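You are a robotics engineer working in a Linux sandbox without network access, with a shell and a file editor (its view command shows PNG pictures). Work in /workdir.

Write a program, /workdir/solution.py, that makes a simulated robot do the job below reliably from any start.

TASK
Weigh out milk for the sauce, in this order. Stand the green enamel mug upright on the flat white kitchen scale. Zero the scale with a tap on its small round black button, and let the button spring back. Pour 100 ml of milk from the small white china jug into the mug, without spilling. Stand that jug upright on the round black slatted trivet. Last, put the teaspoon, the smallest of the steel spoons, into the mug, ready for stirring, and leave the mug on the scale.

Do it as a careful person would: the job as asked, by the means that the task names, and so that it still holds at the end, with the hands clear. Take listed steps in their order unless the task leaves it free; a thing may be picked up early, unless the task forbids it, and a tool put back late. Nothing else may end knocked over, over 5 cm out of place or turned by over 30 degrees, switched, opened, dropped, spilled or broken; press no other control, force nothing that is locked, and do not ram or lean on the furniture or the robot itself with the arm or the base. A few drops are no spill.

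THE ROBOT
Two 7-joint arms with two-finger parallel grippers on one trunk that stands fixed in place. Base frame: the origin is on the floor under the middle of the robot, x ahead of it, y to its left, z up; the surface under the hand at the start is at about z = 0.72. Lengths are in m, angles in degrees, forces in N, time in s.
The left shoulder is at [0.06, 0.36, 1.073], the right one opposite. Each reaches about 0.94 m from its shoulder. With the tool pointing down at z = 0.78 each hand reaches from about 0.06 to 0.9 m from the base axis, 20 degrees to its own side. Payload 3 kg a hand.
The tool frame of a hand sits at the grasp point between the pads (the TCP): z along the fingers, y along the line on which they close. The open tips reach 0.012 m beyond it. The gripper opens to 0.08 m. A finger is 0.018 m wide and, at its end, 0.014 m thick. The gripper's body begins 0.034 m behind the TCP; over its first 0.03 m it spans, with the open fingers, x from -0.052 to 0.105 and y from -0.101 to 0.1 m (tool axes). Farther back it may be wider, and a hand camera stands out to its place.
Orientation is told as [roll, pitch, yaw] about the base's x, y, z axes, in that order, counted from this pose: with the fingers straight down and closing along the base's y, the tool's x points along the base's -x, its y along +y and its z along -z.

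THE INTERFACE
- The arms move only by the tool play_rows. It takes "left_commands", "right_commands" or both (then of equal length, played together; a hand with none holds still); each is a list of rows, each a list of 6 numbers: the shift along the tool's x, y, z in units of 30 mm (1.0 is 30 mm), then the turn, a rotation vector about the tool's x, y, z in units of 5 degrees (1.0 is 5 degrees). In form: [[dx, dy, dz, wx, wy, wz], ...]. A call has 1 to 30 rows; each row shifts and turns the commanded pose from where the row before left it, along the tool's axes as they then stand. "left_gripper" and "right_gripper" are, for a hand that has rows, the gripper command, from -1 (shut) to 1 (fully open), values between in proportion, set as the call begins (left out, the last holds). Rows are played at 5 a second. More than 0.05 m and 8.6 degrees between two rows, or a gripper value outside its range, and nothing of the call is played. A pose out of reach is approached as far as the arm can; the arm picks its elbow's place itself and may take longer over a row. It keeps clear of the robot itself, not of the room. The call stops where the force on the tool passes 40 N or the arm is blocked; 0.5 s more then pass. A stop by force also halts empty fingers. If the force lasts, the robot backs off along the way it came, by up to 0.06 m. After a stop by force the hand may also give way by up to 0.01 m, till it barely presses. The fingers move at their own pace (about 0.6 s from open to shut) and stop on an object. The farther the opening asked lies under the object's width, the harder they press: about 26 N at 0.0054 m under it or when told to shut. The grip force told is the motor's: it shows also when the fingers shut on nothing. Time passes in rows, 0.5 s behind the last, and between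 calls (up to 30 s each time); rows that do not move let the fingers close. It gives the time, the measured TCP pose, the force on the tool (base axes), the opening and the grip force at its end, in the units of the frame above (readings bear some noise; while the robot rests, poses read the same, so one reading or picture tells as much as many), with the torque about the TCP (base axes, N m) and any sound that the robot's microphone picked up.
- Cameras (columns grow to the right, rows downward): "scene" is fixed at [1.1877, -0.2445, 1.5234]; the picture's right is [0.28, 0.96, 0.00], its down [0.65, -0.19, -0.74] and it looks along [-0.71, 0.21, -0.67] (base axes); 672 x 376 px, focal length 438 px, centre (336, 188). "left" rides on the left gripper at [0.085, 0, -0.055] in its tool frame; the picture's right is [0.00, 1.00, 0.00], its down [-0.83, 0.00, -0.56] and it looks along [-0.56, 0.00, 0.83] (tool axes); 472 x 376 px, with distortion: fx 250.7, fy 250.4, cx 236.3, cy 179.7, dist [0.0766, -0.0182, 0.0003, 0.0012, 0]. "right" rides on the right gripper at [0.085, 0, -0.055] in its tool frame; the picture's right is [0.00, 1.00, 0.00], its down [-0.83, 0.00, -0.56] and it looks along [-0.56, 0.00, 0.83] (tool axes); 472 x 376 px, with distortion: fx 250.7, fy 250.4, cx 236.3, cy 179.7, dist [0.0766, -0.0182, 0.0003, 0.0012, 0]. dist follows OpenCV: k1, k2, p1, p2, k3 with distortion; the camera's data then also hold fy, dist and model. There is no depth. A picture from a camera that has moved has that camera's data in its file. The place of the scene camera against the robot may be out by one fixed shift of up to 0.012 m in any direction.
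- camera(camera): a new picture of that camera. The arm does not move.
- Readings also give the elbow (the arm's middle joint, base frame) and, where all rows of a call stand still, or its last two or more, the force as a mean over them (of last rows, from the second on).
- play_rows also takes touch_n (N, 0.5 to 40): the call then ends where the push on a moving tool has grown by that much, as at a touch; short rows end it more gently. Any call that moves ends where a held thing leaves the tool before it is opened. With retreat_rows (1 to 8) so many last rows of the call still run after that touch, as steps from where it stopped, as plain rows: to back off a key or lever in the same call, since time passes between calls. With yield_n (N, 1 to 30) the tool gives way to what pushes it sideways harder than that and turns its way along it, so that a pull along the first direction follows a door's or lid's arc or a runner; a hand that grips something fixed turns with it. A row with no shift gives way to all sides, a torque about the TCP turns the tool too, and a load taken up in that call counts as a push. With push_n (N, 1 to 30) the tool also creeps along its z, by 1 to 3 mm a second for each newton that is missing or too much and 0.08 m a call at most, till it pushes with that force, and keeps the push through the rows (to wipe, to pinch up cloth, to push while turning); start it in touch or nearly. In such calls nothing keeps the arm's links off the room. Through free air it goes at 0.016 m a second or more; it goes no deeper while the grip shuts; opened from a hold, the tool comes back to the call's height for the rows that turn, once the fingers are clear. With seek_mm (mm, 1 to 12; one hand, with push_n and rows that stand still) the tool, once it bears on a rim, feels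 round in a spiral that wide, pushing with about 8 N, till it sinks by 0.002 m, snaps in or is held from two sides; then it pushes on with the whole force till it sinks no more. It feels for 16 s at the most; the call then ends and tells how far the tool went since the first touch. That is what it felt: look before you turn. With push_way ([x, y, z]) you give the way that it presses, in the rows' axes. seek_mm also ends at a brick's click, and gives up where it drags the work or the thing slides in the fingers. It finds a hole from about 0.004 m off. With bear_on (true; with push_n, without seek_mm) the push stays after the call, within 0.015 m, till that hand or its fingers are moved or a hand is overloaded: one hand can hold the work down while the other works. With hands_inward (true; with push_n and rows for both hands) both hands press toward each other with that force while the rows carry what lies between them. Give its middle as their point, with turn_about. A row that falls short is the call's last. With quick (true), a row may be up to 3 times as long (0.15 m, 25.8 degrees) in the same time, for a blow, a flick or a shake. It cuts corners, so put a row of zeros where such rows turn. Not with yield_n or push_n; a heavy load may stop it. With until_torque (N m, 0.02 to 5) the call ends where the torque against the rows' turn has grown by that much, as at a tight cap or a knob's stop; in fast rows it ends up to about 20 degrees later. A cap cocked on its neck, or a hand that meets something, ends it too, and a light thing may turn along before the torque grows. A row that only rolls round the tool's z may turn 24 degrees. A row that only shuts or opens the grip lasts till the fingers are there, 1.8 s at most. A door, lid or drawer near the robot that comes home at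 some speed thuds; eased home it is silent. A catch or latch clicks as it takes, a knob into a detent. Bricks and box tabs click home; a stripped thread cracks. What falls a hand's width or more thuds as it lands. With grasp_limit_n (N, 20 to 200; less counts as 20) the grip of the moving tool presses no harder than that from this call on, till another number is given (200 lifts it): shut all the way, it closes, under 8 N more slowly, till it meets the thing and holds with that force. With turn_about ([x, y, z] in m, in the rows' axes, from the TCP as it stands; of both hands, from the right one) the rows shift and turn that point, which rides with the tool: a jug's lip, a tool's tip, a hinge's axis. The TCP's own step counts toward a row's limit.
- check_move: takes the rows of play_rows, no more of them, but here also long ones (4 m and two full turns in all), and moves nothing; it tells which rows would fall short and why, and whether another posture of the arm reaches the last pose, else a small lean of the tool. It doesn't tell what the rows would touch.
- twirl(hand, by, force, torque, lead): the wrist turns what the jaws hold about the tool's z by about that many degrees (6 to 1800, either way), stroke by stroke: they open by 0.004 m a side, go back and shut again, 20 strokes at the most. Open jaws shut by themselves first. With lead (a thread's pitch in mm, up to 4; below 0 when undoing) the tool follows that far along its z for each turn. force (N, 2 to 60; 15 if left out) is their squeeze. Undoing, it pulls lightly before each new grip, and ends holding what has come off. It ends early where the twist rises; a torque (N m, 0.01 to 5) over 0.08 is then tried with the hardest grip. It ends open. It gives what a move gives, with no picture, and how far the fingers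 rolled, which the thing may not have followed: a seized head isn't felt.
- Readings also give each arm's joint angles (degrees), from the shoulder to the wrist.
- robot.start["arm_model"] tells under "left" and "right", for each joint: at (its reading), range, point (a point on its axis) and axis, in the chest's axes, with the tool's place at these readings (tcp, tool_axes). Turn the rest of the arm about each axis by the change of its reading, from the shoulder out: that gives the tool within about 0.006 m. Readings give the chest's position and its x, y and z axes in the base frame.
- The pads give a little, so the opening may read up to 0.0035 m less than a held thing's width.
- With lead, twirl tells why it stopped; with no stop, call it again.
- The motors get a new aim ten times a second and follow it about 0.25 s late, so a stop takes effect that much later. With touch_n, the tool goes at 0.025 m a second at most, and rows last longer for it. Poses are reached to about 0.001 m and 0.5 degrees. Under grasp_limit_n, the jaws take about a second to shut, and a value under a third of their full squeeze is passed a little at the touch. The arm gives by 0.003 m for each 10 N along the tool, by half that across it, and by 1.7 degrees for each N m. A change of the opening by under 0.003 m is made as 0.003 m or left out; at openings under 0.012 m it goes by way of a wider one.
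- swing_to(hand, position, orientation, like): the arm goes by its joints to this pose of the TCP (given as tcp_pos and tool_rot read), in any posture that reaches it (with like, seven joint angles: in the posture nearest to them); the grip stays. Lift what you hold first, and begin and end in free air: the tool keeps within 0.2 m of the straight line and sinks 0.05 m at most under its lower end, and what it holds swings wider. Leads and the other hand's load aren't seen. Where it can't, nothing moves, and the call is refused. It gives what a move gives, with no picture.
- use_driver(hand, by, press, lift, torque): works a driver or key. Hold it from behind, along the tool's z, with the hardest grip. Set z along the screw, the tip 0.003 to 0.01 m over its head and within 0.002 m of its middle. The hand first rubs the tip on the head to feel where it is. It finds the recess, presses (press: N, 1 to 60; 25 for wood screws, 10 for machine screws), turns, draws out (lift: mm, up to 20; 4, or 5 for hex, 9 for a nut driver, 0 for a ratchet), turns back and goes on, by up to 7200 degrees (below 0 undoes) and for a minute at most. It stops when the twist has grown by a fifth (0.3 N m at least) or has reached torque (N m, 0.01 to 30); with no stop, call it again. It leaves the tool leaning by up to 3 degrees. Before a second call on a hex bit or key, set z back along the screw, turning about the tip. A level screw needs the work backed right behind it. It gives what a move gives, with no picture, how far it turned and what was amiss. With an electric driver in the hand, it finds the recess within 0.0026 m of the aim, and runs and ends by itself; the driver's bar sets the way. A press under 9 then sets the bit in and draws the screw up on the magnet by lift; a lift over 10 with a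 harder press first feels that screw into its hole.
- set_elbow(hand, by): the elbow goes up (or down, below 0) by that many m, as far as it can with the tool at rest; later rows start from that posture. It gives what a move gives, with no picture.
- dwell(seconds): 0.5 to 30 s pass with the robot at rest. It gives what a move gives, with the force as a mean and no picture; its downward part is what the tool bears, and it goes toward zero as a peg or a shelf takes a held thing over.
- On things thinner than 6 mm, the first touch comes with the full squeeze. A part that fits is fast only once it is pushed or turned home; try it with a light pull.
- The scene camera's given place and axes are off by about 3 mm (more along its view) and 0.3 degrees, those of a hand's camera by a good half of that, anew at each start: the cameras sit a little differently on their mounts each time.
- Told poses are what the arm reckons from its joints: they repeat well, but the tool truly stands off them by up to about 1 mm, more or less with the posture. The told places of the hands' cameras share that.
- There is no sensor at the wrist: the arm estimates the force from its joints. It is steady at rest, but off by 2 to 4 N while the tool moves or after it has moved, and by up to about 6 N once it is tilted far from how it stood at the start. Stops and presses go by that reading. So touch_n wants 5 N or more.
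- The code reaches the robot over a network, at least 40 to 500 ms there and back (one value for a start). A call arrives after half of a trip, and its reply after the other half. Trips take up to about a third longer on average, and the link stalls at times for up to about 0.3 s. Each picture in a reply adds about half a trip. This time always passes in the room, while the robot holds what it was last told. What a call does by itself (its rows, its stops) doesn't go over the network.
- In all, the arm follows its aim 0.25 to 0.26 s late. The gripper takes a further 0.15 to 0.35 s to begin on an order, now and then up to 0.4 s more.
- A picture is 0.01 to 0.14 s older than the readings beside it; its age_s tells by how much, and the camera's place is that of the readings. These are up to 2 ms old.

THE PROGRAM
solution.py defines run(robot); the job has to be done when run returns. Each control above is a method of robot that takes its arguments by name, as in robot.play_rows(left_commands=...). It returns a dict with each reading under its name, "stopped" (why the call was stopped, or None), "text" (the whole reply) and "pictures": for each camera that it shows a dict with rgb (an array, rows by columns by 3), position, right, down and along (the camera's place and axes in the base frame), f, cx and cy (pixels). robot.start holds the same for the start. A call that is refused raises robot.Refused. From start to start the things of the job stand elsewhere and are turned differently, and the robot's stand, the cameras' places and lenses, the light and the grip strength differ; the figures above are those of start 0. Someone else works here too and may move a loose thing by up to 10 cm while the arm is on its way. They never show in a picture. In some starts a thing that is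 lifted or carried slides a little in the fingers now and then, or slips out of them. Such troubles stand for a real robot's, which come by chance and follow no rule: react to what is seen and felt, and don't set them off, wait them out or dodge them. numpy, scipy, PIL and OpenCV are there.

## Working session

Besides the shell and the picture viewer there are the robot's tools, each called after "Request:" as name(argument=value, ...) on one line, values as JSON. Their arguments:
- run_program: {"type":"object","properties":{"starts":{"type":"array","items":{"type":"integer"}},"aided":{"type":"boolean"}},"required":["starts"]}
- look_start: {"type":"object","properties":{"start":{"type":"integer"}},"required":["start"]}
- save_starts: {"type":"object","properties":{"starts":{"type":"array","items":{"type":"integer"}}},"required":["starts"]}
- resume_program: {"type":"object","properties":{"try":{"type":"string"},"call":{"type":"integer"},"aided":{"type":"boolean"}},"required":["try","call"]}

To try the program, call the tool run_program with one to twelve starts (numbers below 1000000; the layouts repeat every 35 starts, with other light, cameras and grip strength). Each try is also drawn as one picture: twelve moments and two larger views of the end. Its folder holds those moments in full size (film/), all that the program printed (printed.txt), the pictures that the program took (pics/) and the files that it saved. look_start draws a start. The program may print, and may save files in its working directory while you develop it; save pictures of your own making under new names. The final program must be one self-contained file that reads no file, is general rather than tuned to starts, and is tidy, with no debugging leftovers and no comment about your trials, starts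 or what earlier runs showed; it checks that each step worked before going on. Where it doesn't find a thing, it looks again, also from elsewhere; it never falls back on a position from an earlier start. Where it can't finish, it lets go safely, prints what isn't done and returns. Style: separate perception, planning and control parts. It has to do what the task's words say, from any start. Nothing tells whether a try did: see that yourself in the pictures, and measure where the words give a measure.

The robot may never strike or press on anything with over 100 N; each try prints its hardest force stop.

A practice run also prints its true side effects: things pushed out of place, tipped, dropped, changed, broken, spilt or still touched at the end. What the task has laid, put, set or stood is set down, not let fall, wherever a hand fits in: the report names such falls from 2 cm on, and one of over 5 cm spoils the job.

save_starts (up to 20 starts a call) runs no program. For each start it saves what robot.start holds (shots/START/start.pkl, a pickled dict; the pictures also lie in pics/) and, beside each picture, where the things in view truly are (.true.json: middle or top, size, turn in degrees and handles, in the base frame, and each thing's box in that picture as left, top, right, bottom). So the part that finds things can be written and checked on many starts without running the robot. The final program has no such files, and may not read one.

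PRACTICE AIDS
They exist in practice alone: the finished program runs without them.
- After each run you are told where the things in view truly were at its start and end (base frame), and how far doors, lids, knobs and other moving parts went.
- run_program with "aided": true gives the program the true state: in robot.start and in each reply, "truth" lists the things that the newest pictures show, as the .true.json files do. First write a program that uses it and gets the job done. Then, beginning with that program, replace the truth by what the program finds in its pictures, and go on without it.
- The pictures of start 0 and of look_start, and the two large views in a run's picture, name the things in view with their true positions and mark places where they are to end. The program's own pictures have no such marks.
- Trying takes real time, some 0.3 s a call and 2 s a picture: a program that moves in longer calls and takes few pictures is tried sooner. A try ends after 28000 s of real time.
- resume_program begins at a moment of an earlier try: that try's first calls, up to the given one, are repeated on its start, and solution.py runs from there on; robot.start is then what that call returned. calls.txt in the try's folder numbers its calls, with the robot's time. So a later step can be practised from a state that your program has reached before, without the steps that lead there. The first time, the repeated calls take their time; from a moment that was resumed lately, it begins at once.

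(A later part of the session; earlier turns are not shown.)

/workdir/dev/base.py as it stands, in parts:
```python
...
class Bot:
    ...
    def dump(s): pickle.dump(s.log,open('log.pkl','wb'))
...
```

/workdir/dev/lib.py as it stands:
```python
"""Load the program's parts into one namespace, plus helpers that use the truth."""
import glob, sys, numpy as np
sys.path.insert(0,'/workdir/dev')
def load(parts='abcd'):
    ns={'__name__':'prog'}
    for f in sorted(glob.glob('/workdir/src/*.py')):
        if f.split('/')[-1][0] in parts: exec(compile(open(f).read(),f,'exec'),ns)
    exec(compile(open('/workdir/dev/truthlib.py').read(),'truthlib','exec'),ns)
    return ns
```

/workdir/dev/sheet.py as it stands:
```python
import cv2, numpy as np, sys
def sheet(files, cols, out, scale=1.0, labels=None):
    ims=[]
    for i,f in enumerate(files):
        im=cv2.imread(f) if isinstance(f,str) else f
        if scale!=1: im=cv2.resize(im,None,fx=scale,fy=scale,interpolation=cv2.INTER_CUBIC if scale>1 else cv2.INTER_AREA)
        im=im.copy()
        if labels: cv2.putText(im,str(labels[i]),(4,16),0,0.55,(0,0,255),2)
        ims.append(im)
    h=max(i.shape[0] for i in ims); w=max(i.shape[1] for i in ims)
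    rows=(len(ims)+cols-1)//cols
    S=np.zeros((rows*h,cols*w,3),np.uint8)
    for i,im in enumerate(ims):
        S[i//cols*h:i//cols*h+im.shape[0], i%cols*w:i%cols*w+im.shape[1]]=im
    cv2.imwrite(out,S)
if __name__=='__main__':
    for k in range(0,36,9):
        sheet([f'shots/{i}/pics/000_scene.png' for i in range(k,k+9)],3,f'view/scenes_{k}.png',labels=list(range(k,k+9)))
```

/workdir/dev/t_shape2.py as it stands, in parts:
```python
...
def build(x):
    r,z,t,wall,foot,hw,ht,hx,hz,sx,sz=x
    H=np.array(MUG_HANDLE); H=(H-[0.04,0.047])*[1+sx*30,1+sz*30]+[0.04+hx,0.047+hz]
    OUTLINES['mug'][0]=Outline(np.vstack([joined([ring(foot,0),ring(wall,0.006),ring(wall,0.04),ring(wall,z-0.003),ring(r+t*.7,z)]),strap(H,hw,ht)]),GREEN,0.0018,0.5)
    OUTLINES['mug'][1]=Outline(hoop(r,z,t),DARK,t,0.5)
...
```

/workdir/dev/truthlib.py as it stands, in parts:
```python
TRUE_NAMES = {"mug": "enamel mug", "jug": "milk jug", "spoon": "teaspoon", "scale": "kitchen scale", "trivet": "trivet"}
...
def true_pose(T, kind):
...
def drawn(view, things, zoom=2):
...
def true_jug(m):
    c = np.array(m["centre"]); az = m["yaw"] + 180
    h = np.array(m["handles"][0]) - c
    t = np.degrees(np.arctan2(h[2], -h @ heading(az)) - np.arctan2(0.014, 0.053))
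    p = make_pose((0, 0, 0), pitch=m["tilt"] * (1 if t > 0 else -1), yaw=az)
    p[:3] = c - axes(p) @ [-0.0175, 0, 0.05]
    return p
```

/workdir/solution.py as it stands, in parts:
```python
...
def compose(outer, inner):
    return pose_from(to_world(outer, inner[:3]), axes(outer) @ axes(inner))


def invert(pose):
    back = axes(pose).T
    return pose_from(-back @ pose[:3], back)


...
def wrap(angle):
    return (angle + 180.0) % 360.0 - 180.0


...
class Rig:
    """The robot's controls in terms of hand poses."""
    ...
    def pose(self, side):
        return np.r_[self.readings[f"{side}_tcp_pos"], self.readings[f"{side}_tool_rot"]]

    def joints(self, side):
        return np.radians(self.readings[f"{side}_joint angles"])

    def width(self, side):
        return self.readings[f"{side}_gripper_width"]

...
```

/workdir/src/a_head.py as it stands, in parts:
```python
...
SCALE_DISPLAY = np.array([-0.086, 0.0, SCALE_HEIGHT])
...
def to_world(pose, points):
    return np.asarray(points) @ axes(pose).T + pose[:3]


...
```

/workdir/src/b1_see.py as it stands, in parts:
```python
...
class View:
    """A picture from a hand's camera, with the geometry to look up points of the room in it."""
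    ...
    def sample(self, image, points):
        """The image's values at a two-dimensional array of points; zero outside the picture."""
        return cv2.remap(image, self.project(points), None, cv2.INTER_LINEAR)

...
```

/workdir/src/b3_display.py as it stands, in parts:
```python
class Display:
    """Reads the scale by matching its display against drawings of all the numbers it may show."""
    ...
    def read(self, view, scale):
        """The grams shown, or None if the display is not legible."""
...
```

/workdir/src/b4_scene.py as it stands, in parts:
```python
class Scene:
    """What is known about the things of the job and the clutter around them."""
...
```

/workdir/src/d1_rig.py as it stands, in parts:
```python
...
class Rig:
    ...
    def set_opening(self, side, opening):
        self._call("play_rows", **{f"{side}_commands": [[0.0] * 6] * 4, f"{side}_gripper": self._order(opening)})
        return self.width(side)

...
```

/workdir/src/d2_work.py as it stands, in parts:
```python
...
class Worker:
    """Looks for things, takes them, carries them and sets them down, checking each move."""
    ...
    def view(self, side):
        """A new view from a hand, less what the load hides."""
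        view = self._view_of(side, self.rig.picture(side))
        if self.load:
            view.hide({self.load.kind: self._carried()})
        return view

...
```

```bash
cd /workdir; cat > dev/wrap.py <<'EOF'


# ---------------------------------------------------------------- development logging
import pickle, time as _time, traceback, builtins
np.set_printoptions(precision=4, suppress=True, linewidth=250)
_LOG, _META, _S = [], [], {"n": 0, "truth": {}, "t": 0, "tag": ""}


def log(*a):
    _LOG.append(f"[{_S['n']:3d} {_S['t']:6.1f}] " + " ".join(str(x) for x in a))


def print(*a):
    log("PRINT", *a)
    if not str(a[0]).startswith("Done"):
        builtins.print(f"[{_S['n']}]", *a)


def _true(kind):
    t = _S["truth"].get(TRUE_NAMES[kind])
    if t is None:
        return None
    try:
        return true_jug(t) if kind == "jug" and t.get("tilt", 0) > 0.5 and "handles" in t else true_pose(_S["truth"], kind)
    except Exception:
        return None


def _err(kind, pose):
    t = _true(kind)
    if t is None or pose is None:
        return "notruth"
    return f"err {((pose[:3] - t[:3]) * 1000).round(1)} {wrap(pose[3:] - t[3:]).round(1)} tilt {_S['truth'][TRUE_NAMES[kind]].get('tilt')}"


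_call0 = Rig._call
def _call(self, control, **k):
    _S["n"] += 1
    try:
        r = _call0(self, control, **k)
    except Exception as e:
        log(control, "REFUSED", str(e)[:300])
        raise
    _S["t"] = self.readings["t"]
    side = k.get("hand") or k.get("camera") or ("left" if "left_commands" in k else "right")
    if control == "camera":
        _S["truth"] = {}
        for t in r.get("truth") or []:
            if "centre" in t or t["name"] not in _S["truth"]:
                _S["truth"][t["name"]] = t
        _META.append({"n": _S["n"], "side": side, "pic": {a: b for a, b in r["pictures"][side].items() if a != "rgb"},
                      "pose": self.pose(side), "width": self.width(side), "truth": _S["truth"],
                      "things": dict(_S["job"].things) if "job" in _S else {}, "load": _S["job"].worker.load and tuple(map(lambda x: tuple(x) if isinstance(x, Grip) else x, _S["job"].worker.load))})
        log("camera", side)
    else:
        extra = {a: b for a, b in k.items() if "commands" not in a and a not in ("position", "orientation", "like", "hand")}
        log(control, side, len(k.get(side + "_commands", [])), extra, "->", self.pose(side).round(4).tolist(), "w", self.width(side),
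            "F", self.readings[side + "_force"], "q", np.degrees(self.joints(side)).round().astype(int).tolist(),
            ("STOP " + r["text"][:400]) if r["stopped"] else "", *[f"{a}={r[a]}" for a in r if "sound" in a and r[a]])
    return r
Rig._call = _call

_move0 = Rig.move
def _move(self, side, *poses, **k):
    ok = _move0(self, side, *poses, **k)
    if not ok:
        log("  move short", (self.pose(side) - poses[-1]).round(4))
    return ok
Rig.move = _move

_adopt0 = Scene._adopt
def _adopt(self, kind, s):
    log("  SEE", kind, round(float(s.score), 2), None if s.pose is None else s.pose.round(4), _err(kind, s.pose))
    return _adopt0(self, kind, s)
Scene._adopt = _adopt

_hold0 = fit_hold
def fit_hold(kind, view, hand, hold):
    s = _hold0(kind, view, hand, hold)
    log("  HOLD", kind, round(float(s.score), 2), s.pose.round(4), _err(kind, compose(hand, invert(s.pose))))
    return s

_read0 = Display.read
def _read(self, view, scale):
    g = _read0(self, view, scale)
    log("  READ", g)
    return g
Display.read = _read

_enter0 = Worker.enter
def _enter(self, plans):
    p = _enter0(self, plans)
    log("  PLAN", p.side, round(p.cost, 1), "of", len(plans), p.choice.hand.round(3) if isinstance(p.choice, Grip) else "", np.degrees(p.joints[0]).round())
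    return p
Worker.enter = _enter

_init0 = Job.__init__
def _init(self, robot):
    _S["job"] = self
    _init0(self, robot)
Job.__init__ = _init

_run0 = run
def run(robot):
    t0 = _time.process_time()
    try:
        _run0(robot)
    except Exception:
        builtins.print(traceback.format_exc()[-1500:]); log(traceback.format_exc())
    finally:
        builtins.print("left:", list(_S["job"].steps), "milk", _S["job"].milk, "t", _S["t"], "calls", _S["n"], "cpu", round(_time.process_time() - t0))
        open("log.txt", "w").write("\n".join(_LOG) + "\n")
        pickle.dump(_META, open("meta.pkl", "wb"))
EOF
cat > build.sh <<'EOF'
#!/bin/bash
# build.sh dev | final
cd /workdir
if [ "$1" = dev ]; then cat src/*.py dev/truthlib.py dev/wrap.py > solution.py; else cat src/*.py > solution.py; fi
python -c "import ast;ast.parse(open('solution.py').read())" && wc -l solution.py
EOF
chmod +x build.sh; ./build.sh dev
```

```text
1764 solution.py
```

Request:
run_program(starts=[9,13,0,24], aided=true)

```text
start 9: the program ran to its end; ended at 1585 s after 628 calls; force stops 0; side effects: none; picture: runs/008_start9/film.png
truly, at the start (base frame, m): enamel mug middle [0.426, -0.059, 0.76], turned 77.0 degrees; kitchen scale pan top [0.743, 0.045, 0.738], turned -90.0 degrees; kitchen scale tare button middle [0.639, -0.01, 0.739], slid to -0.0 (shut 0.0, open 0.002); milk jug middle [0.462, -0.18, 0.77], turned 180.0 degrees; trivet top [0.391, -0.339, 0.738], turned -84.0 degrees; teaspoon middle [0.38, 0.344, 0.727], turned 127.0 degrees; ladle middle [0.76, 0.3, 0.764], turned 180.0 degrees; serving spoon middle [0.76, 0.2, 0.731], turned 180.0 degrees; kitchen scale middle [0.725, 0.045, 0.729], turned -90.0 degrees; groundnut bowl middle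 [0.675, -0.15, 0.754], turned 180.0 degrees; salt dish middle [0.785, -0.32, 0.743], turned 180.0 degrees
truly, at the end (base frame, m): enamel mug middle [0.726, 0.06, 0.778], turned 121.0 degrees; kitchen scale pan top [0.743, 0.045, 0.738], turned -90.0 degrees; kitchen scale tare button middle [0.639, -0.01, 0.739], slid to -0.0 (shut 0.0, open 0.002); milk jug middle [0.557, -0.036, 0.77], turned 7.0 degrees; trivet top [0.391, -0.339, 0.738], turned -84.0 degrees; teaspoon middle [0.38, 0.344, 0.727], turned 127.0 degrees; trivet middle [0.391, -0.339, 0.729], turned -84.0 degrees
truly, parts that move: kitchen scale tare button slides from 0 (shut) to 2 (open) mm: -0 at the start, -0 to -0 on the way, -0 at the end; dial turns from 0 (shut) to 355 (open) degrees: 0 at the start, 0 to 0 on the way, 0 at the end
[152] Trying again: the pour could not be watched to its end.
[214] Trying again: the pour could not be watched to its end.
[271] Trying again: the pour could not be watched to its end.
[371] Trying again: the pour could not be watched to its end.
[433] Trying again: the pour could not be watched to its end.
[495] Trying again: the pour could not be watched to its end.
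[557] Trying again: the pour could not be watched to its end.
[619] Trying again: the pour could not be watched to its end.
[619] Stopped: it went wrong too often. Not done: pour 100 ml of milk; stand the jug on the trivet; put the teaspoon into the mug.
left: ['pour 100 ml of milk', 'stand the jug on the trivet', 'put the teaspoon into the mug'] milk 32 t 1584.4 calls 628 cpu 52

start 13: the program ran to its end; ended at 861 s after 352 calls; force stops 0; side effects: something was spilt; picture: runs/008_start13/film.png
truly, at the start (base frame, m): enamel mug middle [0.424, 0.351, 0.76], turned -174.0 degrees; kitchen scale pan top [0.643, 0.145, 0.738], turned -90.0 degrees; kitchen scale tare button middle [0.539, 0.09, 0.739], slid to -0.0 (shut 0.0, open 0.002); milk jug middle [0.56, -0.231, 0.77], turned 179.0 degrees; trivet top [0.375, -0.261, 0.738], turned 168.0 degrees; teaspoon middle [0.396, 0.122, 0.727], turned 130.0 degrees; groundnut bowl middle [0.575, -0.05, 0.754], turned 180.0 degrees; mortar middle [0.725, -0.075, 0.765], turned 180.0 degrees; salt dish middle [0.685, -0.22, 0.743], turned 180.0 degrees; trivet middle [0.375, -0.261, 0.729], turned 168.0 degrees; bowl of boiled managu middle [0.655, -0.4, 0.76], turned 180.0 degrees; ladle middle [0.66, 0.4, 0.764], turned 180.0 degrees; kitchen scale middle [0.625, 0.145, 0.729], turned -90.0 degrees; pestle middle [0.775, 0.13, 0.739], turned -85.0 degrees
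truly, at the end (base frame, m): enamel mug middle [0.627, 0.156, 0.778], turned 124.0 degrees; kitchen scale pan top [0.643, 0.145, 0.738], turned -90.0 degrees; kitchen scale tare button middle [0.539, 0.09, 0.739], slid to -0.0 (shut 0.0, open 0.002); milk jug middle [0.481, 0.245, 0.77], turned 13.0 degrees; trivet top [0.375, -0.261, 0.738], turned 168.0 degrees; teaspoon middle [0.396, 0.122, 0.727], turned 130.0 degrees; trivet middle [0.375, -0.261, 0.729], turned 168.0 degrees; ladle middle [0.66, 0.4, 0.764], turned 180.0 degrees
truly, parts that move: kitchen scale tare button slides from 0 (shut) to 2 (open) mm: -0 at the start, -0 to -0 on the way, -0 at the end; dial turns from 0 (shut) to 355 (open) degrees: 0 at the start, 0 to 0 on the way, 0 at the end; front left ring knob turns from 0 (shut) to 160 (open) degrees: 0 at the start, 0 to 0 on the way, 0 at the end
[58] Trying again: the jug did not get through.
[63] Trying again: the jug slipped out.
[143] Trying again: the pour could not be watched to its end.
[185] Trying again: the pour could not be watched to its end.
[227] Trying again: the pour could not be watched to its end.
[269] Trying again: the pour could not be watched to its end.
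[306] Trying again: the pour could not be watched to its end.
[343] Trying again: the pour could not be watched to its end.
[343] Stopped: it went wrong too often. Not done: pour 100 ml of milk; stand the jug on the trivet; put the teaspoon into the mug.
left: ['pour 100 ml of milk', 'stand the jug on the trivet', 'put the teaspoon into the mug'] milk 18 t 860.7 calls 352 cpu 51

start 0: the program ran to its end; ended at 179 s after 88 calls; force stops 0; side effects: none; picture: runs/008_start0/film.png
truly, at the start (base frame, m): enamel mug middle [0.486, 0.269, 0.76], turned -173.0 degrees; kitchen scale pan top [0.793, 0.095, 0.738], turned -90.0 degrees; kitchen scale tare button middle [0.689, 0.04, 0.739], slid to -0.0 (shut 0.0, open 0.002); milk jug middle [0.439, 0.046, 0.77], turned -140.0 degrees; trivet top [0.566, -0.355, 0.738], turned 111.0 degrees; teaspoon middle [0.486, 0.389, 0.727], turned -141.0 degrees; groundnut bowl middle [0.725, -0.1, 0.754], turned 180.0 degrees; ladle middle [0.81, 0.35, 0.764], turned 180.0 degrees
truly, at the end (base frame, m): enamel mug middle [0.771, 0.108, 0.778], turned 123.0 degrees; kitchen scale tare button middle [0.689, 0.04, 0.739], slid to -0.0 (shut 0.0, open 0.002); milk jug middle [0.792, 0.095, 0.837], turned 0.0 degrees; trivet top [0.566, -0.355, 0.738], turned 111.0 degrees; teaspoon middle [0.486, 0.389, 0.727], turned -141.0 degrees
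truly, parts that move: kitchen scale tare button slides from 0 (shut) to 2 (open) mm: -0 at the start, -0 to -0 on the way, -0 at the end; dial turns from 0 (shut) to 355 (open) degrees: 0 at the start, 0 to 0 on the way, 0 at the end
[83] Trying again: the jug has slid in the fingers.
[83] Stopped: there is no place for the jug. Not done: pour 100 ml of milk; stand the jug on the trivet; put the teaspoon into the mug.
left: ['pour 100 ml of milk', 'stand the jug on the trivet', 'put the teaspoon into the mug'] milk 0 t 178.6 calls 88 cpu 29

start 24: the program ran to its end; ended at 500 s after 235 calls; force stops 0; side effects: none; picture: runs/008_start24/film.png
truly, at the start (base frame, m): enamel mug middle [0.261, 0.101, 0.76], turned -113.0 degrees; kitchen scale pan top [0.643, 0.195, 0.738], turned -90.0 degrees; kitchen scale tare button middle [0.539, 0.14, 0.739], slid to -0.0 (shut 0.0, open 0.002); milk jug middle [0.363, -0.053, 0.77], turned -56.0 degrees; trivet top [0.411, -0.271, 0.738], turned 151.0 degrees; teaspoon middle [0.464, 0.211, 0.727], turned 70.0 degrees; groundnut bowl middle [0.575, 0.0, 0.754], turned 180.0 degrees; mortar middle [0.725, -0.025, 0.765], turned 180.0 degrees; salt dish middle [0.685, -0.17, 0.743], turned 180.0 degrees; bowl of boiled managu middle [0.655, -0.35, 0.76], turned 180.0 degrees; trivet middle [0.411, -0.271, 0.729], turned 151.0 degrees; ladle middle [0.66, 0.45, 0.764], turned 180.0 degrees; serving spoon middle [0.66, 0.35, 0.731], turned 180.0 degrees; kitchen scale middle [0.625, 0.195, 0.729], turned -90.0 degrees; lid middle [0.835, -0.415, 0.823], turned -100.0 degrees
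truly, at the end (base frame, m): enamel mug middle [0.412, 0.332, 0.76], turned 122.0 degrees; kitchen scale pan top [0.643, 0.195, 0.738], turned -90.0 degrees; kitchen scale tare button middle [0.539, 0.14, 0.739], slid to -0.0 (shut 0.0, open 0.002); milk jug middle [0.363, -0.053, 0.77], turned -56.0 degrees; trivet top [0.411, -0.271, 0.738], turned 151.0 degrees; teaspoon middle [0.464, 0.211, 0.727], turned 70.0 degrees; trivet middle [0.411, -0.271, 0.729], turned 151.0 degrees; ladle middle [0.66, 0.45, 0.764], turned 180.0 degrees; front left ring knob middle [0.567, -0.605, 0.767], turned to 0.0 degrees (shut 0.0, open 160.0)
truly, parts that move: kitchen scale tare button slides from 0 (shut) to 2 (open) mm: -0 at the start, -0 to -0 on the way, -0 at the end; front left ring knob turns from 0 (shut) to 160 (open) degrees: 0 at the start, 0 to 0 on the way, 0 at the end; dial turns from 0 (shut) to 355 (open) degrees: 0 at the start, 0 to 0 on the way, 0 at the end
[23] Trying again: the scale is not in view.
[52] Trying again: the scale is not in view.
[81] Trying again: the scale is not in view.
[110] Trying again: the scale is not in view.
[139] Trying again: the scale is not in view.
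[168] Trying again: the scale is not in view.
[197] Trying again: the scale is not in view.
[226] Trying again: the scale is not in view.
[226] Stopped: it went wrong too often. Not done: stand the mug on the scale; zero the scale; pour 100 ml of milk; stand the jug on the trivet; put the teaspoon into the mug.
left: ['stand the mug on the scale', 'zero the scale', 'pour 100 ml of milk', 'stand the jug on the trivet', 'put the teaspoon into the mug'] milk 0 t 499.8 calls 235 cpu 83
```

```bash
cd /workdir; cut -c1-210 runs/008_start9/log.txt | awk -F'[][ ]+' '$2<=112' | grep -v "camera" | sed 's/play_rows/rows/; s/ F \[.*\] q / q /' | cut -c1-170
```

```text
[  1    2.0] swing_to left 0 {} -> [0.3596, 0.4502, 1.1302, -20.0, 13.9, -0.1] w 0.0799 q [-7, -32, -15, 139, 7, 92, -17] 
[  2    4.0] swing_to right 0 {} -> [0.3597, -0.45, 1.1304, 19.8, 13.6, -0.2] w 0.0799 q [-7, -32, -15, 139, 7, 92, -17] 
[  5    8.6] rows left 11 {} -> [0.4511, 0.1394, 1.06, 6.0, 22.0, 0.0] w 0.0799 q [9, -3, 18, 121, 5, 84, 24] 
[  7   12.4] rows left 11 {} -> [0.3604, 0.4499, 1.1298, -19.9, 13.9, 0.3] w 0.0799 q [-7, -32, -15, 139, 7, 92, -17] 
[  8   15.5] rows right 11 {} -> [0.4486, -0.139, 1.0604, -5.8, 22.2, 0.1] w 0.0799 q [9, -3, 18, 121, 6, 84, 24] 
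[ 10   19.2] rows right 11 {} -> [0.3594, -0.4502, 1.1293, 20.4, 14.6, 0.3] w 0.0799 q [-7, -32, -15, 138, 7, 93, -17] 
[ 10   19.2]   SEE scale 0.79 [ 0.7279  0.0452  0.72    0.     -0.     -0.1527] notruth
[ 10   19.2]   SEE trivet 0.62 [ 0.3912 -0.339   0.72    0.     -0.      0.    ] err [0.2 0.  0. ] [0. 0. 0.] tilt 0
[ 10   19.2]   SEE mug 0.52 [ 0.424  -0.0732  0.72    0.     -0.     76.8946] err [1.6 1.4 0. ] [ 0.   0.  -0.1] tilt 0
[ 10   19.2]   SEE jug 0.66 [ 0.4803 -0.1799  0.72    0.     -0.     -0.281 ] err [0.8 0.1 0. ] [ 0.   0.  -0.3] tilt 0
[ 10   19.2]   SEE spoon 0.77 [  0.3811   0.3429   0.72     0.      -0.     127.9229] err [ 1.1 -1.1  0. ] [0.  0.  0.9] tilt 0
[ 11   41.2] swing_to left 0 {} -> [0.3862, -0.0651, 1.0001, 0.2, -0.1, -103.2] w 0.0799 q [-29, 27, 86, 125, -33, 58, -28] 
[ 11   41.2]   PLAN left 0.3 of 58 [  0.      0.039   0.064   0.      0.    180.   ] [-29.  28.  87. 125. -34.  59. -27.]
[ 12   43.3] rows left 5 {'left_gripper': 0.0} -> [0.3856, -0.0628, 0.8834, -0.1, 0.1, -103.1] w 0.04 q [-13, 34, 65, 128, -45, 46, -20] 
[ 13   43.3]   SEE mug 0.68 [ 0.4229 -0.0737  0.72    0.     -0.     76.3462] err [0.5 0.9 0. ] [ 0.   0.  -0.7] tilt 0
[ 14   46.1] rows left 6 {'left_gripper': 0.0} -> [0.3844, -0.0635, 0.8192, -0.1, 0.1, -103.6] w 0.04 q [-4, 40, 55, 126, -53, 41, -16] 
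[ 15   46.1]   SEE mug 0.72 [ 0.423  -0.0735  0.72    0.     -0.     76.7214] err [0.6 1.1 0. ] [ 0.   0.  -0.3] tilt 0
[ 16   49.8] rows left 10 {'touch_n': 8} -> [0.3844, -0.0631, 0.7837, -0.1, 0.2, -103.1] w 0.04 q [0, 44, 49, 125, -57, 39, -13] 
[ 17   52.1] rows left 4 {'left_gripper': -1.0} -> [0.3843, -0.0632, 0.7839, 0.0, 0.1, -103.1] w 0.0032 q [0, 44, 49, 125, -57, 39, -13] 
[ 18   53.8] rows left 4 {} -> [0.3843, -0.0631, 0.7976, -0.3, 0.2, -103.1] w 0.0032 q [-2, 43, 52, 125, -56, 40, -13] 
[ 19   53.8]   HOLD mug 0.6 [   0.002     0.039     0.0654   -0.        0.8072 -180.    ] err [-0.3 -1.8 -0.9] [ 0.3  0.6 -1.1] tilt 0
[ 20   61.9] rows left 30 {} -> [0.7027, 0.0289, 0.9045, 0.0, 0.7, -60.1] w 0.0032 q [-5, 52, 46, 80, -39, 65, -13] 
[ 21   64.1] rows left 6 {} -> [0.7021, 0.0288, 0.8274, 0.0, 0.7, -60.1] w 0.0032 q [-3, 58, 42, 80, -42, 58, -12] 
[ 22   64.1]   HOLD mug 0.61 [   0.002     0.039     0.0654   -0.        0.8072 -180.    ] err [ 0.7 -0.8 -1. ] [ 0.   0.1 -1.1] tilt 1
[ 23   64.1]   SEE scale 0.71 [ 0.7262  0.0439  0.72    0.     -0.      0.0459] err [ 1.2 -1.1  0. ] [0. 0. 0.] tilt 0
[ 24   67.6] rows left 4 {} -> [0.7005, 0.0284, 0.809, 0.0, 0.8, -60.1] w 0.0032 q [-2, 60, 40, 80, -42, 57, -12] 
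[ 25   70.6] rows left 13 {'touch_n': 6} -> [0.7011, 0.0276, 0.8019, 0.2, 0.4, -60.1] w 0.0032 q [-2, 60, 40, 80, -43, 56, -12] STOP t: 70.6
left_tcp_pos: [0.7011, 0.0276, 0.8019]
left_tool_rot: [0.2, 0.4, -60.1]
left_force: [-0.5, -1.9, -0.2]
left_moment: [0.08, 0.08, 0.08]
left_gripper_width: 0.0032
left_grasp_force: 20.8
left_elbow: [0.3671, 0.316, 1.1762]
right_tcp_pos: [0.3598, -0.4499, 1.1293]
right_force: [0.9, 1.3, -0.2]
ri
[ 25   70.6]   move short [-0.0003  0.0014  0.0075  0.2    -0.4072  0.0527]
[ 26   72.7] rows left 4 {'left_gripper': 0.0} -> [0.7002, 0.0276, 0.802, 0.0, 1.1, -60.1] w 0.0402 q [-1, 60, 40, 79, -42, 57, -12] 
[ 27   76.1] rows left 12 {} -> [0.7013, 0.0268, 0.9026, 0.0, 1.1, -60.1] w 0.0402 q [-3, 51, 43, 80, -37, 64, -14] 
[ 28   76.1]   SEE mug 0.51 [  0.7335   0.0465   0.738    0.      -0.     120.6395] err [-0.7  0.2  0. ] [ 0.   0.  -0.4] tilt 0
[ 29   79.2] rows left 6 {} -> [0.7016, 0.0261, 1.0002, 0.0, 1.1, -60.1] w 0.0402 q [-4, 46, 47, 75, -34, 74, -16] 
[ 30   81.1] swing_to left 0 {} -> [0.6526, 0.0374, 1.0001, -0.2, 24.1, -28.7] w 0.0402 q [2, 58, 54, 55, -37, 108, 16] 
[ 30   81.1]   PLAN left 0.4 of 12  [  1.  59.  58.  54. -40. 109.  17.]
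[ 31   83.0] rows left 5 {'left_gripper': 1.0} -> [0.6511, 0.0377, 0.8893, -0.1, 24.3, -28.7] w 0.0799 q [0, 63, 52, 63, -40, 96, 18] 
[ 32   83.0]   SEE scale 0.86 [ 0.7267  0.0453  0.72    0.     -0.      0.2548] err [1.7 0.3 0. ] [0.  0.  0.3] tilt 0
[ 32   83.0]   READ 140
[ 32   83.0] PRINT Done: stand the mug on the scale
[ 33   86.8] rows left 7 {} -> [0.6511, 0.0379, 1.0, -0.1, 24.2, -28.7] w 0.0799 q [2, 57, 52, 55, -36, 107, 15] 
[ 34   90.5] swing_to left 0 {} -> [0.3599, 0.45, 1.1302, -20.0, 13.8, 0.1] w 0.0799 q [-8, -32, -14, 139, 7, 92, -17] 
[ 35   93.7] swing_to right 0 {} -> [0.6432, -0.0136, 0.9995, -18.2, 14.0, 60.1] w 0.0799 q [0, 40, 50, 86, -52, 82, -3] 
[ 35   93.7]   PLAN right 8.6 of 79  [ -1.  41.  51.  85. -52.  82.  -3.]
[ 36   95.8] rows right 6 {'right_gripper': -1.0} -> [0.6421, -0.0142, 0.8567, -17.6, 13.9, 60.0] w 0.0 q [2, 51, 44, 89, -59, 71, 4] 
[ 37   95.8]   SEE scale 0.88 [ 0.7248  0.0462  0.72    0.     -0.      0.1591] err [-0.2  1.2  0. ] [0.  0.  0.2] tilt 0
[ 38   99.2] rows right 9 {} -> [0.6398, -0.0134, 0.7627, -17.6, 13.9, 60.0] w 0.0 q [6, 60, 39, 86, -64, 66, 8] 
[ 39  103.6] rows right 19 {'touch_n': 7.0, 'retreat_rows': 2} -> [0.6398, -0.0135, 0.7706, -17.6, 13.8, 60.0] w 0.0 q [6, 59, 39, 86, -63, 66, 8] 
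[ 40  105.9] rows right 7 {} -> [0.6395, -0.0132, 0.8599, -17.6, 13.9, 60.0] w 0.0 q [2, 50, 44, 89, -58, 71, 4] 
[ 41  108.3] rows right 7 {} -> [0.6394, -0.013, 0.9996, -17.6, 13.9, 60.0] w 0.0 q [0, 39, 49, 86, -50, 81, -3] 
[ 42  111.5] swing_to right 0 {} -> [0.36, -0.4499, 1.1299, 20.0, 13.8, 0.1] w 0.0 q [-8, -32, -15, 139, 7, 92, -17] 
[ 43  115.0] swing_to left 0 {} -> [0.6505, 0.0398, 0.9995, 0.0, 24.1, -28.6] w 0.0799 q [5, 54, 45, 57, -30, 105, 13] 
[ 43  115.0]   PLAN left 0.4 of 12  [  3.  55.  49.  56. -32. 106.  14.]
[ 44  117.0] rows left 5 {'left_gripper': 1.0} -> [0.6499, 0.0394, 0.8897, 0.0, 24.3, -28.5] w 0.0799 q [3, 59, 44, 65, -32, 94, 15] 
[ 45  117.0]   SEE scale 0.83 [ 0.7268  0.0452  0.72    0.     -0.      0.2871] err [1.8 0.2 0. ] [0.  0.  0.3] tilt 0
[ 45  117.0]   READ 0
[ 45  117.0] PRINT Done: zero the scale
[ 46  120.9] rows left 7 {} -> [0.6507, 0.0394, 1.0005, 0.0, 24.3, -28.5] w 0.0799 q [6, 53, 44, 56, -29, 105, 13] 
[ 47  124.4] swing_to left 0 {} -> [0.3595, 0.4503, 1.13, -19.9, 13.8, 0.2] w 0.0799 q [-7, -32, -15, 139, 7, 92, -17] 
[ 48  127.2] swing_to right 0 {} -> [0.4803, -0.1798, 0.9998, -0.2, 0.0, -0.4] w 0.0 q [-16, -13, 39, 141, 10, 49, 16] 
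[ 48  127.2]   PLAN right 1.7 of 11 [0.    0.    0.086 0.    0.    0.   ] [-17. -13.  40. 141.  11.  49.  15.]
[ 49  129.2] rows right 5 {'right_gripper': 1.0} -> [0.48, -0.1798, 0.907, 0.3, 0.1, 0.0] w 0.0798 q [-18, 1, 41, 146, -1, 34, 24] 
[ 50  129.2]   SEE jug 0.82 [ 0.4797 -0.1798  0.72    0.     -0.     -0.0274] err [0.2 0.2 0. ] [ 0.  0. -0.] tilt 0
[ 51  132.0] rows right 6 {'right_gripper': 1.0} -> [0.4794, -0.1796, 0.8417, 0.3, 0.0, 0.1] w 0.0798 q [-14, 13, 34, 145, -17, 24, 36] 
[ 52  132.0]   SEE jug 0.81 [ 0.4798 -0.18    0.72    0.     -0.     -0.0491] err [0.3 0.  0. ] [ 0.  0. -0.] tilt 0
[ 53  135.6] rows right 10 {'touch_n': 8} -> [0.4793, -0.1795, 0.8068, 0.3, 0.1, 0.1] w 0.0798 q [-11, 20, 29, 144, -27, 21, 42] 
[ 54  137.7] rows right 4 {'right_gripper': -1.0} -> [0.4793, -0.1799, 0.8067, 0.4, 0.1, 0.0] w 0.061 q [-11, 20, 30, 144, -27, 21, 42] 
[ 55  139.5] rows right 4 {} -> [0.4798, -0.1799, 0.8205, 0.3, 0.1, 0.0] w 0.061 q [-13, 17, 32, 144, -24, 22, 40] 
[ 56  139.5]   HOLD jug 0.78 [ 0.      0.      0.0865 -0.      0.     -0.    ] err [0.1 0.6 0. ] [0.3 0.1 0. ] tilt 0
[ 57  146.9] rows right 24 {} -> [0.599, -0.0708, 0.927, -0.1, -0.2, 93.3] w 0.061 q [-15, 29, 47, 112, -27, 50, -47] 
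[ 58  151.5] rows right 18 {} -> [0.718, 0.0383, 0.9272, -0.1, 0.2, -173.1] w 0.061 q [4, 61, 50, 61, -44, 75, -139] 
[ 59  151.5]   HOLD jug 0.58 [ 0.     -0.      0.0865  0.     -0.      0.    ] err [ 0.5 -0.3 -0.6] [-0.1  1.2 -0.1] tilt 1
[ 60  156.3] swing_to left 0 {} -> [0.5112, 0.2143, 0.9997, 0.1, 44.0, 120.2] w 0.0799 q [9, -13, 5, 151, 77, 32, 69] 
[ 60  156.3]   PLAN left 4.9 of 39  [ 10. -13.   4. 151.  77.  32.  69.]
[ 61  159.9] rows left 13 {'left_gripper': 1.0} -> [0.5676, 0.1725, 0.8566, 0.0, 44.3, 119.8] w 0.0799 q [12, 18, 6, 134, 103, 27, 41] 
[ 62  159.9]   READ 0
[ 63  163.9] rows right 12 {} -> [0.7759, 0.0526, 0.9161, 0.0, 21.8, -172.9] w 0.061 q [6, 61, 43, 65, -58, 52, -131] 
[ 64  163.9]   HOLD jug 0.62 [-0.0029 -0.      0.0869  0.     -4.1919  0.    ] err [2.6 0.7 1.7] [-0.   4.   0.1] tilt 22
[ 65  163.9]   READ 0
[ 66  166.7] rows right 2 {} -> [0.7809, 0.0532, 0.9117, -0.2, 20.9, -173.0] w 0.061 q [7, 63, 43, 62, -57, 54, -132] 
[ 67  166.7]   HOLD jug 0.68 [-0.0029 -0.      0.0869  0.     -4.1919  0.    ] err [2.2 0.5 1.8] [-0.2  4.1 -0. ] tilt 21
[ 68  166.7]   READ 0
[ 69  169.7] rows right 3 {} -> [0.7829, 0.0534, 0.9049, 0.0, 23.6, -172.9] w 0.061 q [7, 63, 42, 64, -59, 50, -130] 
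[ 70  169.7]   HOLD jug 0.67 [-0.0029 -0.      0.0869  0.     -4.1919  0.    ] err [3.1 0.7 1.6] [-0.   4.8  0.1] tilt 23
[ 71  169.7]   READ 0
[ 72  172.7] rows right 3 {} -> [0.7852, 0.0532, 0.8971, 0.0, 26.8, -173.0] w 0.061 q [6, 63, 42, 66, -65, 47, -126] 
[ 73  172.7]   HOLD jug 0.6 [-0.0029 -0.      0.0869  0.     -4.1919  0.    ] err [ 3.1 -0.5  1.6] [-0.  4.  0.] tilt 27
[ 74  172.7]   READ 0
[ 75  175.9] rows right 3 {} -> [0.7866, 0.0539, 0.8907, 0.0, 30.0, -173.0] w 0.061 q [6, 63, 40, 67, -68, 43, -122] 
[ 76  175.9]   HOLD jug 0.52 [-0.0022 -0.      0.082   0.     -2.2948  0.    ] err [-1.5 -0.2  4.2] [-0.   2.3  0. ] tilt 30
[ 77  175.9]   READ 0
[ 78  179.3] rows right 5 {} -> [0.7904, 0.0541, 0.879, -0.2, 34.9, -172.8] w 0.061 q [7, 63, 36, 69, -74, 38, -116] 
[ 79  179.3]   HOLD jug 0.56 [-0.0022 -0.      0.082   0.     -2.2948  0.    ] err [-2.4 -0.4  4.3] [-0.2  2.2  0.2] tilt 35
[ 80  179.3]   READ 0
[ 81  182.3] rows right 3 {} -> [0.793, 0.055, 0.871, -0.1, 37.7, -172.9] w 0.061 q [8, 63, 34, 68, -77, 35, -112] 
[ 82  182.3]   HOLD jug 0.55 [-0.0002 -0.      0.0848 -0.      2.0056  0.    ] err [-4.9 -0.8 -0.8] [-0.1 -2.3  0.1] tilt 38
[ 83  182.3]   READ 0
[ 84  185.8] rows right 6 {} -> [0.7887, 0.0538, 0.8685, -0.1, 45.0, -172.9] w 0.061 q [10, 60, 28, 72, -88, 29, -98] 
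[ 85  185.8]   HOLD jug 0.65 [-0.0002 -0.      0.0848 -0.      2.0056  0.    ] err [-3.9  0.3 -0.9] [-0.1 -2.   0.1] tilt 45
[ 86  185.8]   READ 0
[ 87  188.9] rows right 3 {} -> [0.7879, 0.054, 0.868, -0.2, 48.0, -173.1] w 0.061 q [12, 59, 25, 72, -93, 28, -91] 
[ 88  188.9]   HOLD jug 0.67 [-0.0002 -0.      0.0848 -0.      2.0056  0.    ] err [-4.  -0.5 -1.6] [-0.2 -2.  -0.1] tilt 48
[ 89  188.9]   READ None
[ 90  188.9]   READ None
[ 91  192.8] rows right 4 {} -> [0.7873, 0.0538, 0.8812, -0.3, 37.8, -173.0] w 0.061 q [8, 60, 33, 71, -76, 34, -111] 
[ 92  195.2] dwell right 0 {'seconds': 1.5} -> [0.7871, 0.054, 0.8811, -0.3, 37.9, -173.0] w 0.061 q [8, 60, 33, 71, -76, 34, -111] 
[ 93  195.2]   READ None
[ 94  198.6] rows right 9 {} -> [0.7767, 0.053, 0.9137, -0.2, 24.1, -172.8] w 0.061 q [5, 61, 42, 67, -60, 49, -129] 
[ 95  201.3] rows right 8 {} -> [0.7184, 0.0382, 0.9266, -0.4, 1.8, -172.9] w 0.061 q [3, 60, 49, 64, -44, 72, -138] 
[ 96  204.8] rows left 13 {} -> [0.5111, 0.2158, 1.0001, 0.0, 44.3, 119.9] w 0.0799 q [9, -13, 5, 151, 77, 32, 69] 
[ 97  207.9] swing_to left 0 {} -> [0.3597, 0.45, 1.1302, -20.3, 13.9, 0.1] w 0.0799 q [-7, -32, -15, 139, 7, 92, -17] 
[ 98  211.0] swing_to left 0 {} -> [0.5012, 0.2392, 0.9997, 0.1, 44.1, 120.0] w 0.0799 q [7, -15, 4, 153, 75, 34, 68] 
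[ 98  211.0]   PLAN left 4.9 of 37  [  7. -16.   3. 153.  75.  34.  68.]
[ 99  213.9] rows left 10 {'left_gripper': 1.0} -> [0.5543, 0.1934, 0.8993, 0.0, 44.1, 119.7] w 0.0799 q [10, 9, 6, 140, 95, 28, 48] 
[100  213.9]   READ None
[101  217.5] rows left 10 {} -> [0.5002, 0.2387, 0.9997, -0.1, 44.1, 119.9] w 0.0799 q [7, -16, 4, 153, 75, 34, 68] 
[102  220.6] swing_to left 0 {} -> [0.3601, 0.4501, 1.1301, -20.0, 14.0, 0.1] w 0.0799 q [-7, -32, -15, 139, 7, 92, -17] 
[103  224.2] swing_to left 0 {} -> [0.458, 0.2015, 0.9995, -0.2, 44.4, 134.9] w 0.0799 q [80, -31, -50, 154, 105, -10, 51] 
[103  224.2]   PLAN left 5.2 of 23  [ 82. -31. -51. 153. 108. -11.  48.]
[104  227.1] rows left 10 {'left_gripper': 1.0} -> [0.5185, 0.1664, 0.8994, 0.3, 44.0, 135.2] w 0.0799 q [68, 8, -43, 143, 124, 21, 44] 
[105  227.1]   READ None
[106  230.6] rows left 10 {} -> [0.4574, 0.2005, 1.0, 0.2, 44.0, 135.0] w 0.0799 q [84, -33, -53, 154, 101, -13, 54] 
[107  234.3] swing_to left 0 {} -> [0.3595, 0.4506, 1.1302, -20.0, 14.1, -0.1] w 0.0799 q [-7, -32, -15, 138, 7, 92, -17] 
[108  237.2] swing_to left 0 {} -> [0.5511, 0.2656, 0.9994, 0.2, 44.3, 105.3] w 0.0799 q [-22, -4, 22, 140, 63, 51, 61] 
[108  237.2]   PLAN left 5.3 of 15  [-26.  -5.  26. 140.  63.  52.  61.]
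[109  240.2] rows left 10 {'left_gripper': 1.0} -> [0.5964, 0.2105, 0.8996, 0.1, 44.3, 105.0] w 0.0799 q [-16, 17, 26, 131, 69, 36, 54] 
[110  240.2]   READ None
[111  243.8] rows left 10 {} -> [0.5513, 0.2646, 1.0006, -0.2, 43.9, 104.6] w 0.0799 q [-21, -5, 21, 140, 62, 51, 61] 
[112  246.7] swing_to left 0 {} -> [0.3602, 0.4498, 1.1298, -19.9, 14.0, -0.1] w 0.0799 q [-7, -32, -15, 139, 7, 92, -17] 
left_tcp_pos: [0.3607, 0.45, 1.13]
left_tool_rot: [-20.0, 14.2, -0.1]
left_force: [-0.5, -0.3, 1.5]
left_moment: [0.07, 0.01, 0.01]
left_gripper_width: 0.0799
left_grasp_force: 0.0
left_elbow: [-0.0412, 0.3689, 1.383]
right_tcp_pos: [0.5397, -0.0384, 0.8068]
right_tool_rot: [0.0, 1.3, -172.6]
right_force: [-1.3, 1.2, -2.1]
```

```bash
cd /workdir/dev; cat > runlib.py <<'EOF'
import pickle, sys, cv2, glob
from lib import load
ns=load('abc'); globals().update(ns)
from sheet import sheet
np.set_printoptions(precision=4,suppress=True,linewidth=220)
def metas(run): return {m['n']:m for m in pickle.load(open(f'/workdir/runs/{run}/meta.pkl','rb'))}
def rview(run,m):
    rgb=cv2.imread(f"/workdir/runs/{run}/pics/{m['n']:03d}_{m['side']}.png")[...,::-1]
    return View(dict(m['pic'],rgb=rgb),m['pose'],m['width'])
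def label(im,t):
    im=np.ascontiguousarray(im); cv2.putText(im,str(t),(4,16),0,0.55,(0,0,255),2); return im
def warp(view,scale,res=0.0003):
    u,v=np.meshgrid(np.arange(-0.036,0.036,res),np.arange(-0.016,0.016,res))
    return view.sample(view.rgb,to_world(scale,SCALE_DISPLAY+np.dstack([-v,-u,0*u])))[...,::-1].astype(np.uint8)
if __name__=='__main__':
    ims=[]
    for a in sys.argv[2:]:
        run,nums=a.split(':'); M=metas(run)
        for n in nums.split(','):
            kinds=n.lstrip('0123456789'); n=int(n[:len(n)-len(kinds)]); m=M[n]; v=rview(run,m); th=[]
            if 'h' in kinds and m['load']: th.append((m['load'][1],compose(m['pose'],invert(m['load'][3]))))
            for c,k in zip('mjsct',('mug','jug','spoon','scale','trivet')):
                if c in kinds: th.append((k,m['things'][k]))
            ims.append(label(drawn(v,th,1) if kinds else v.rgb[...,::-1].astype(np.uint8),f'{run[-7:]} {n}'))
    sheet(ims,int(sys.argv[1]),'/workdir/view/a.png')
EOF
python runlib.py 4 008_start9:62,64h,76h,87,88h,89,93,100,105,110 008_start24:22h,23c 2>&1 | tail -3; python runlib.py 4 008_start9:62,64h,76h,86,88h,89,93,100,105,110 008_start24:22h,23c
```

```text
(no output)
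```

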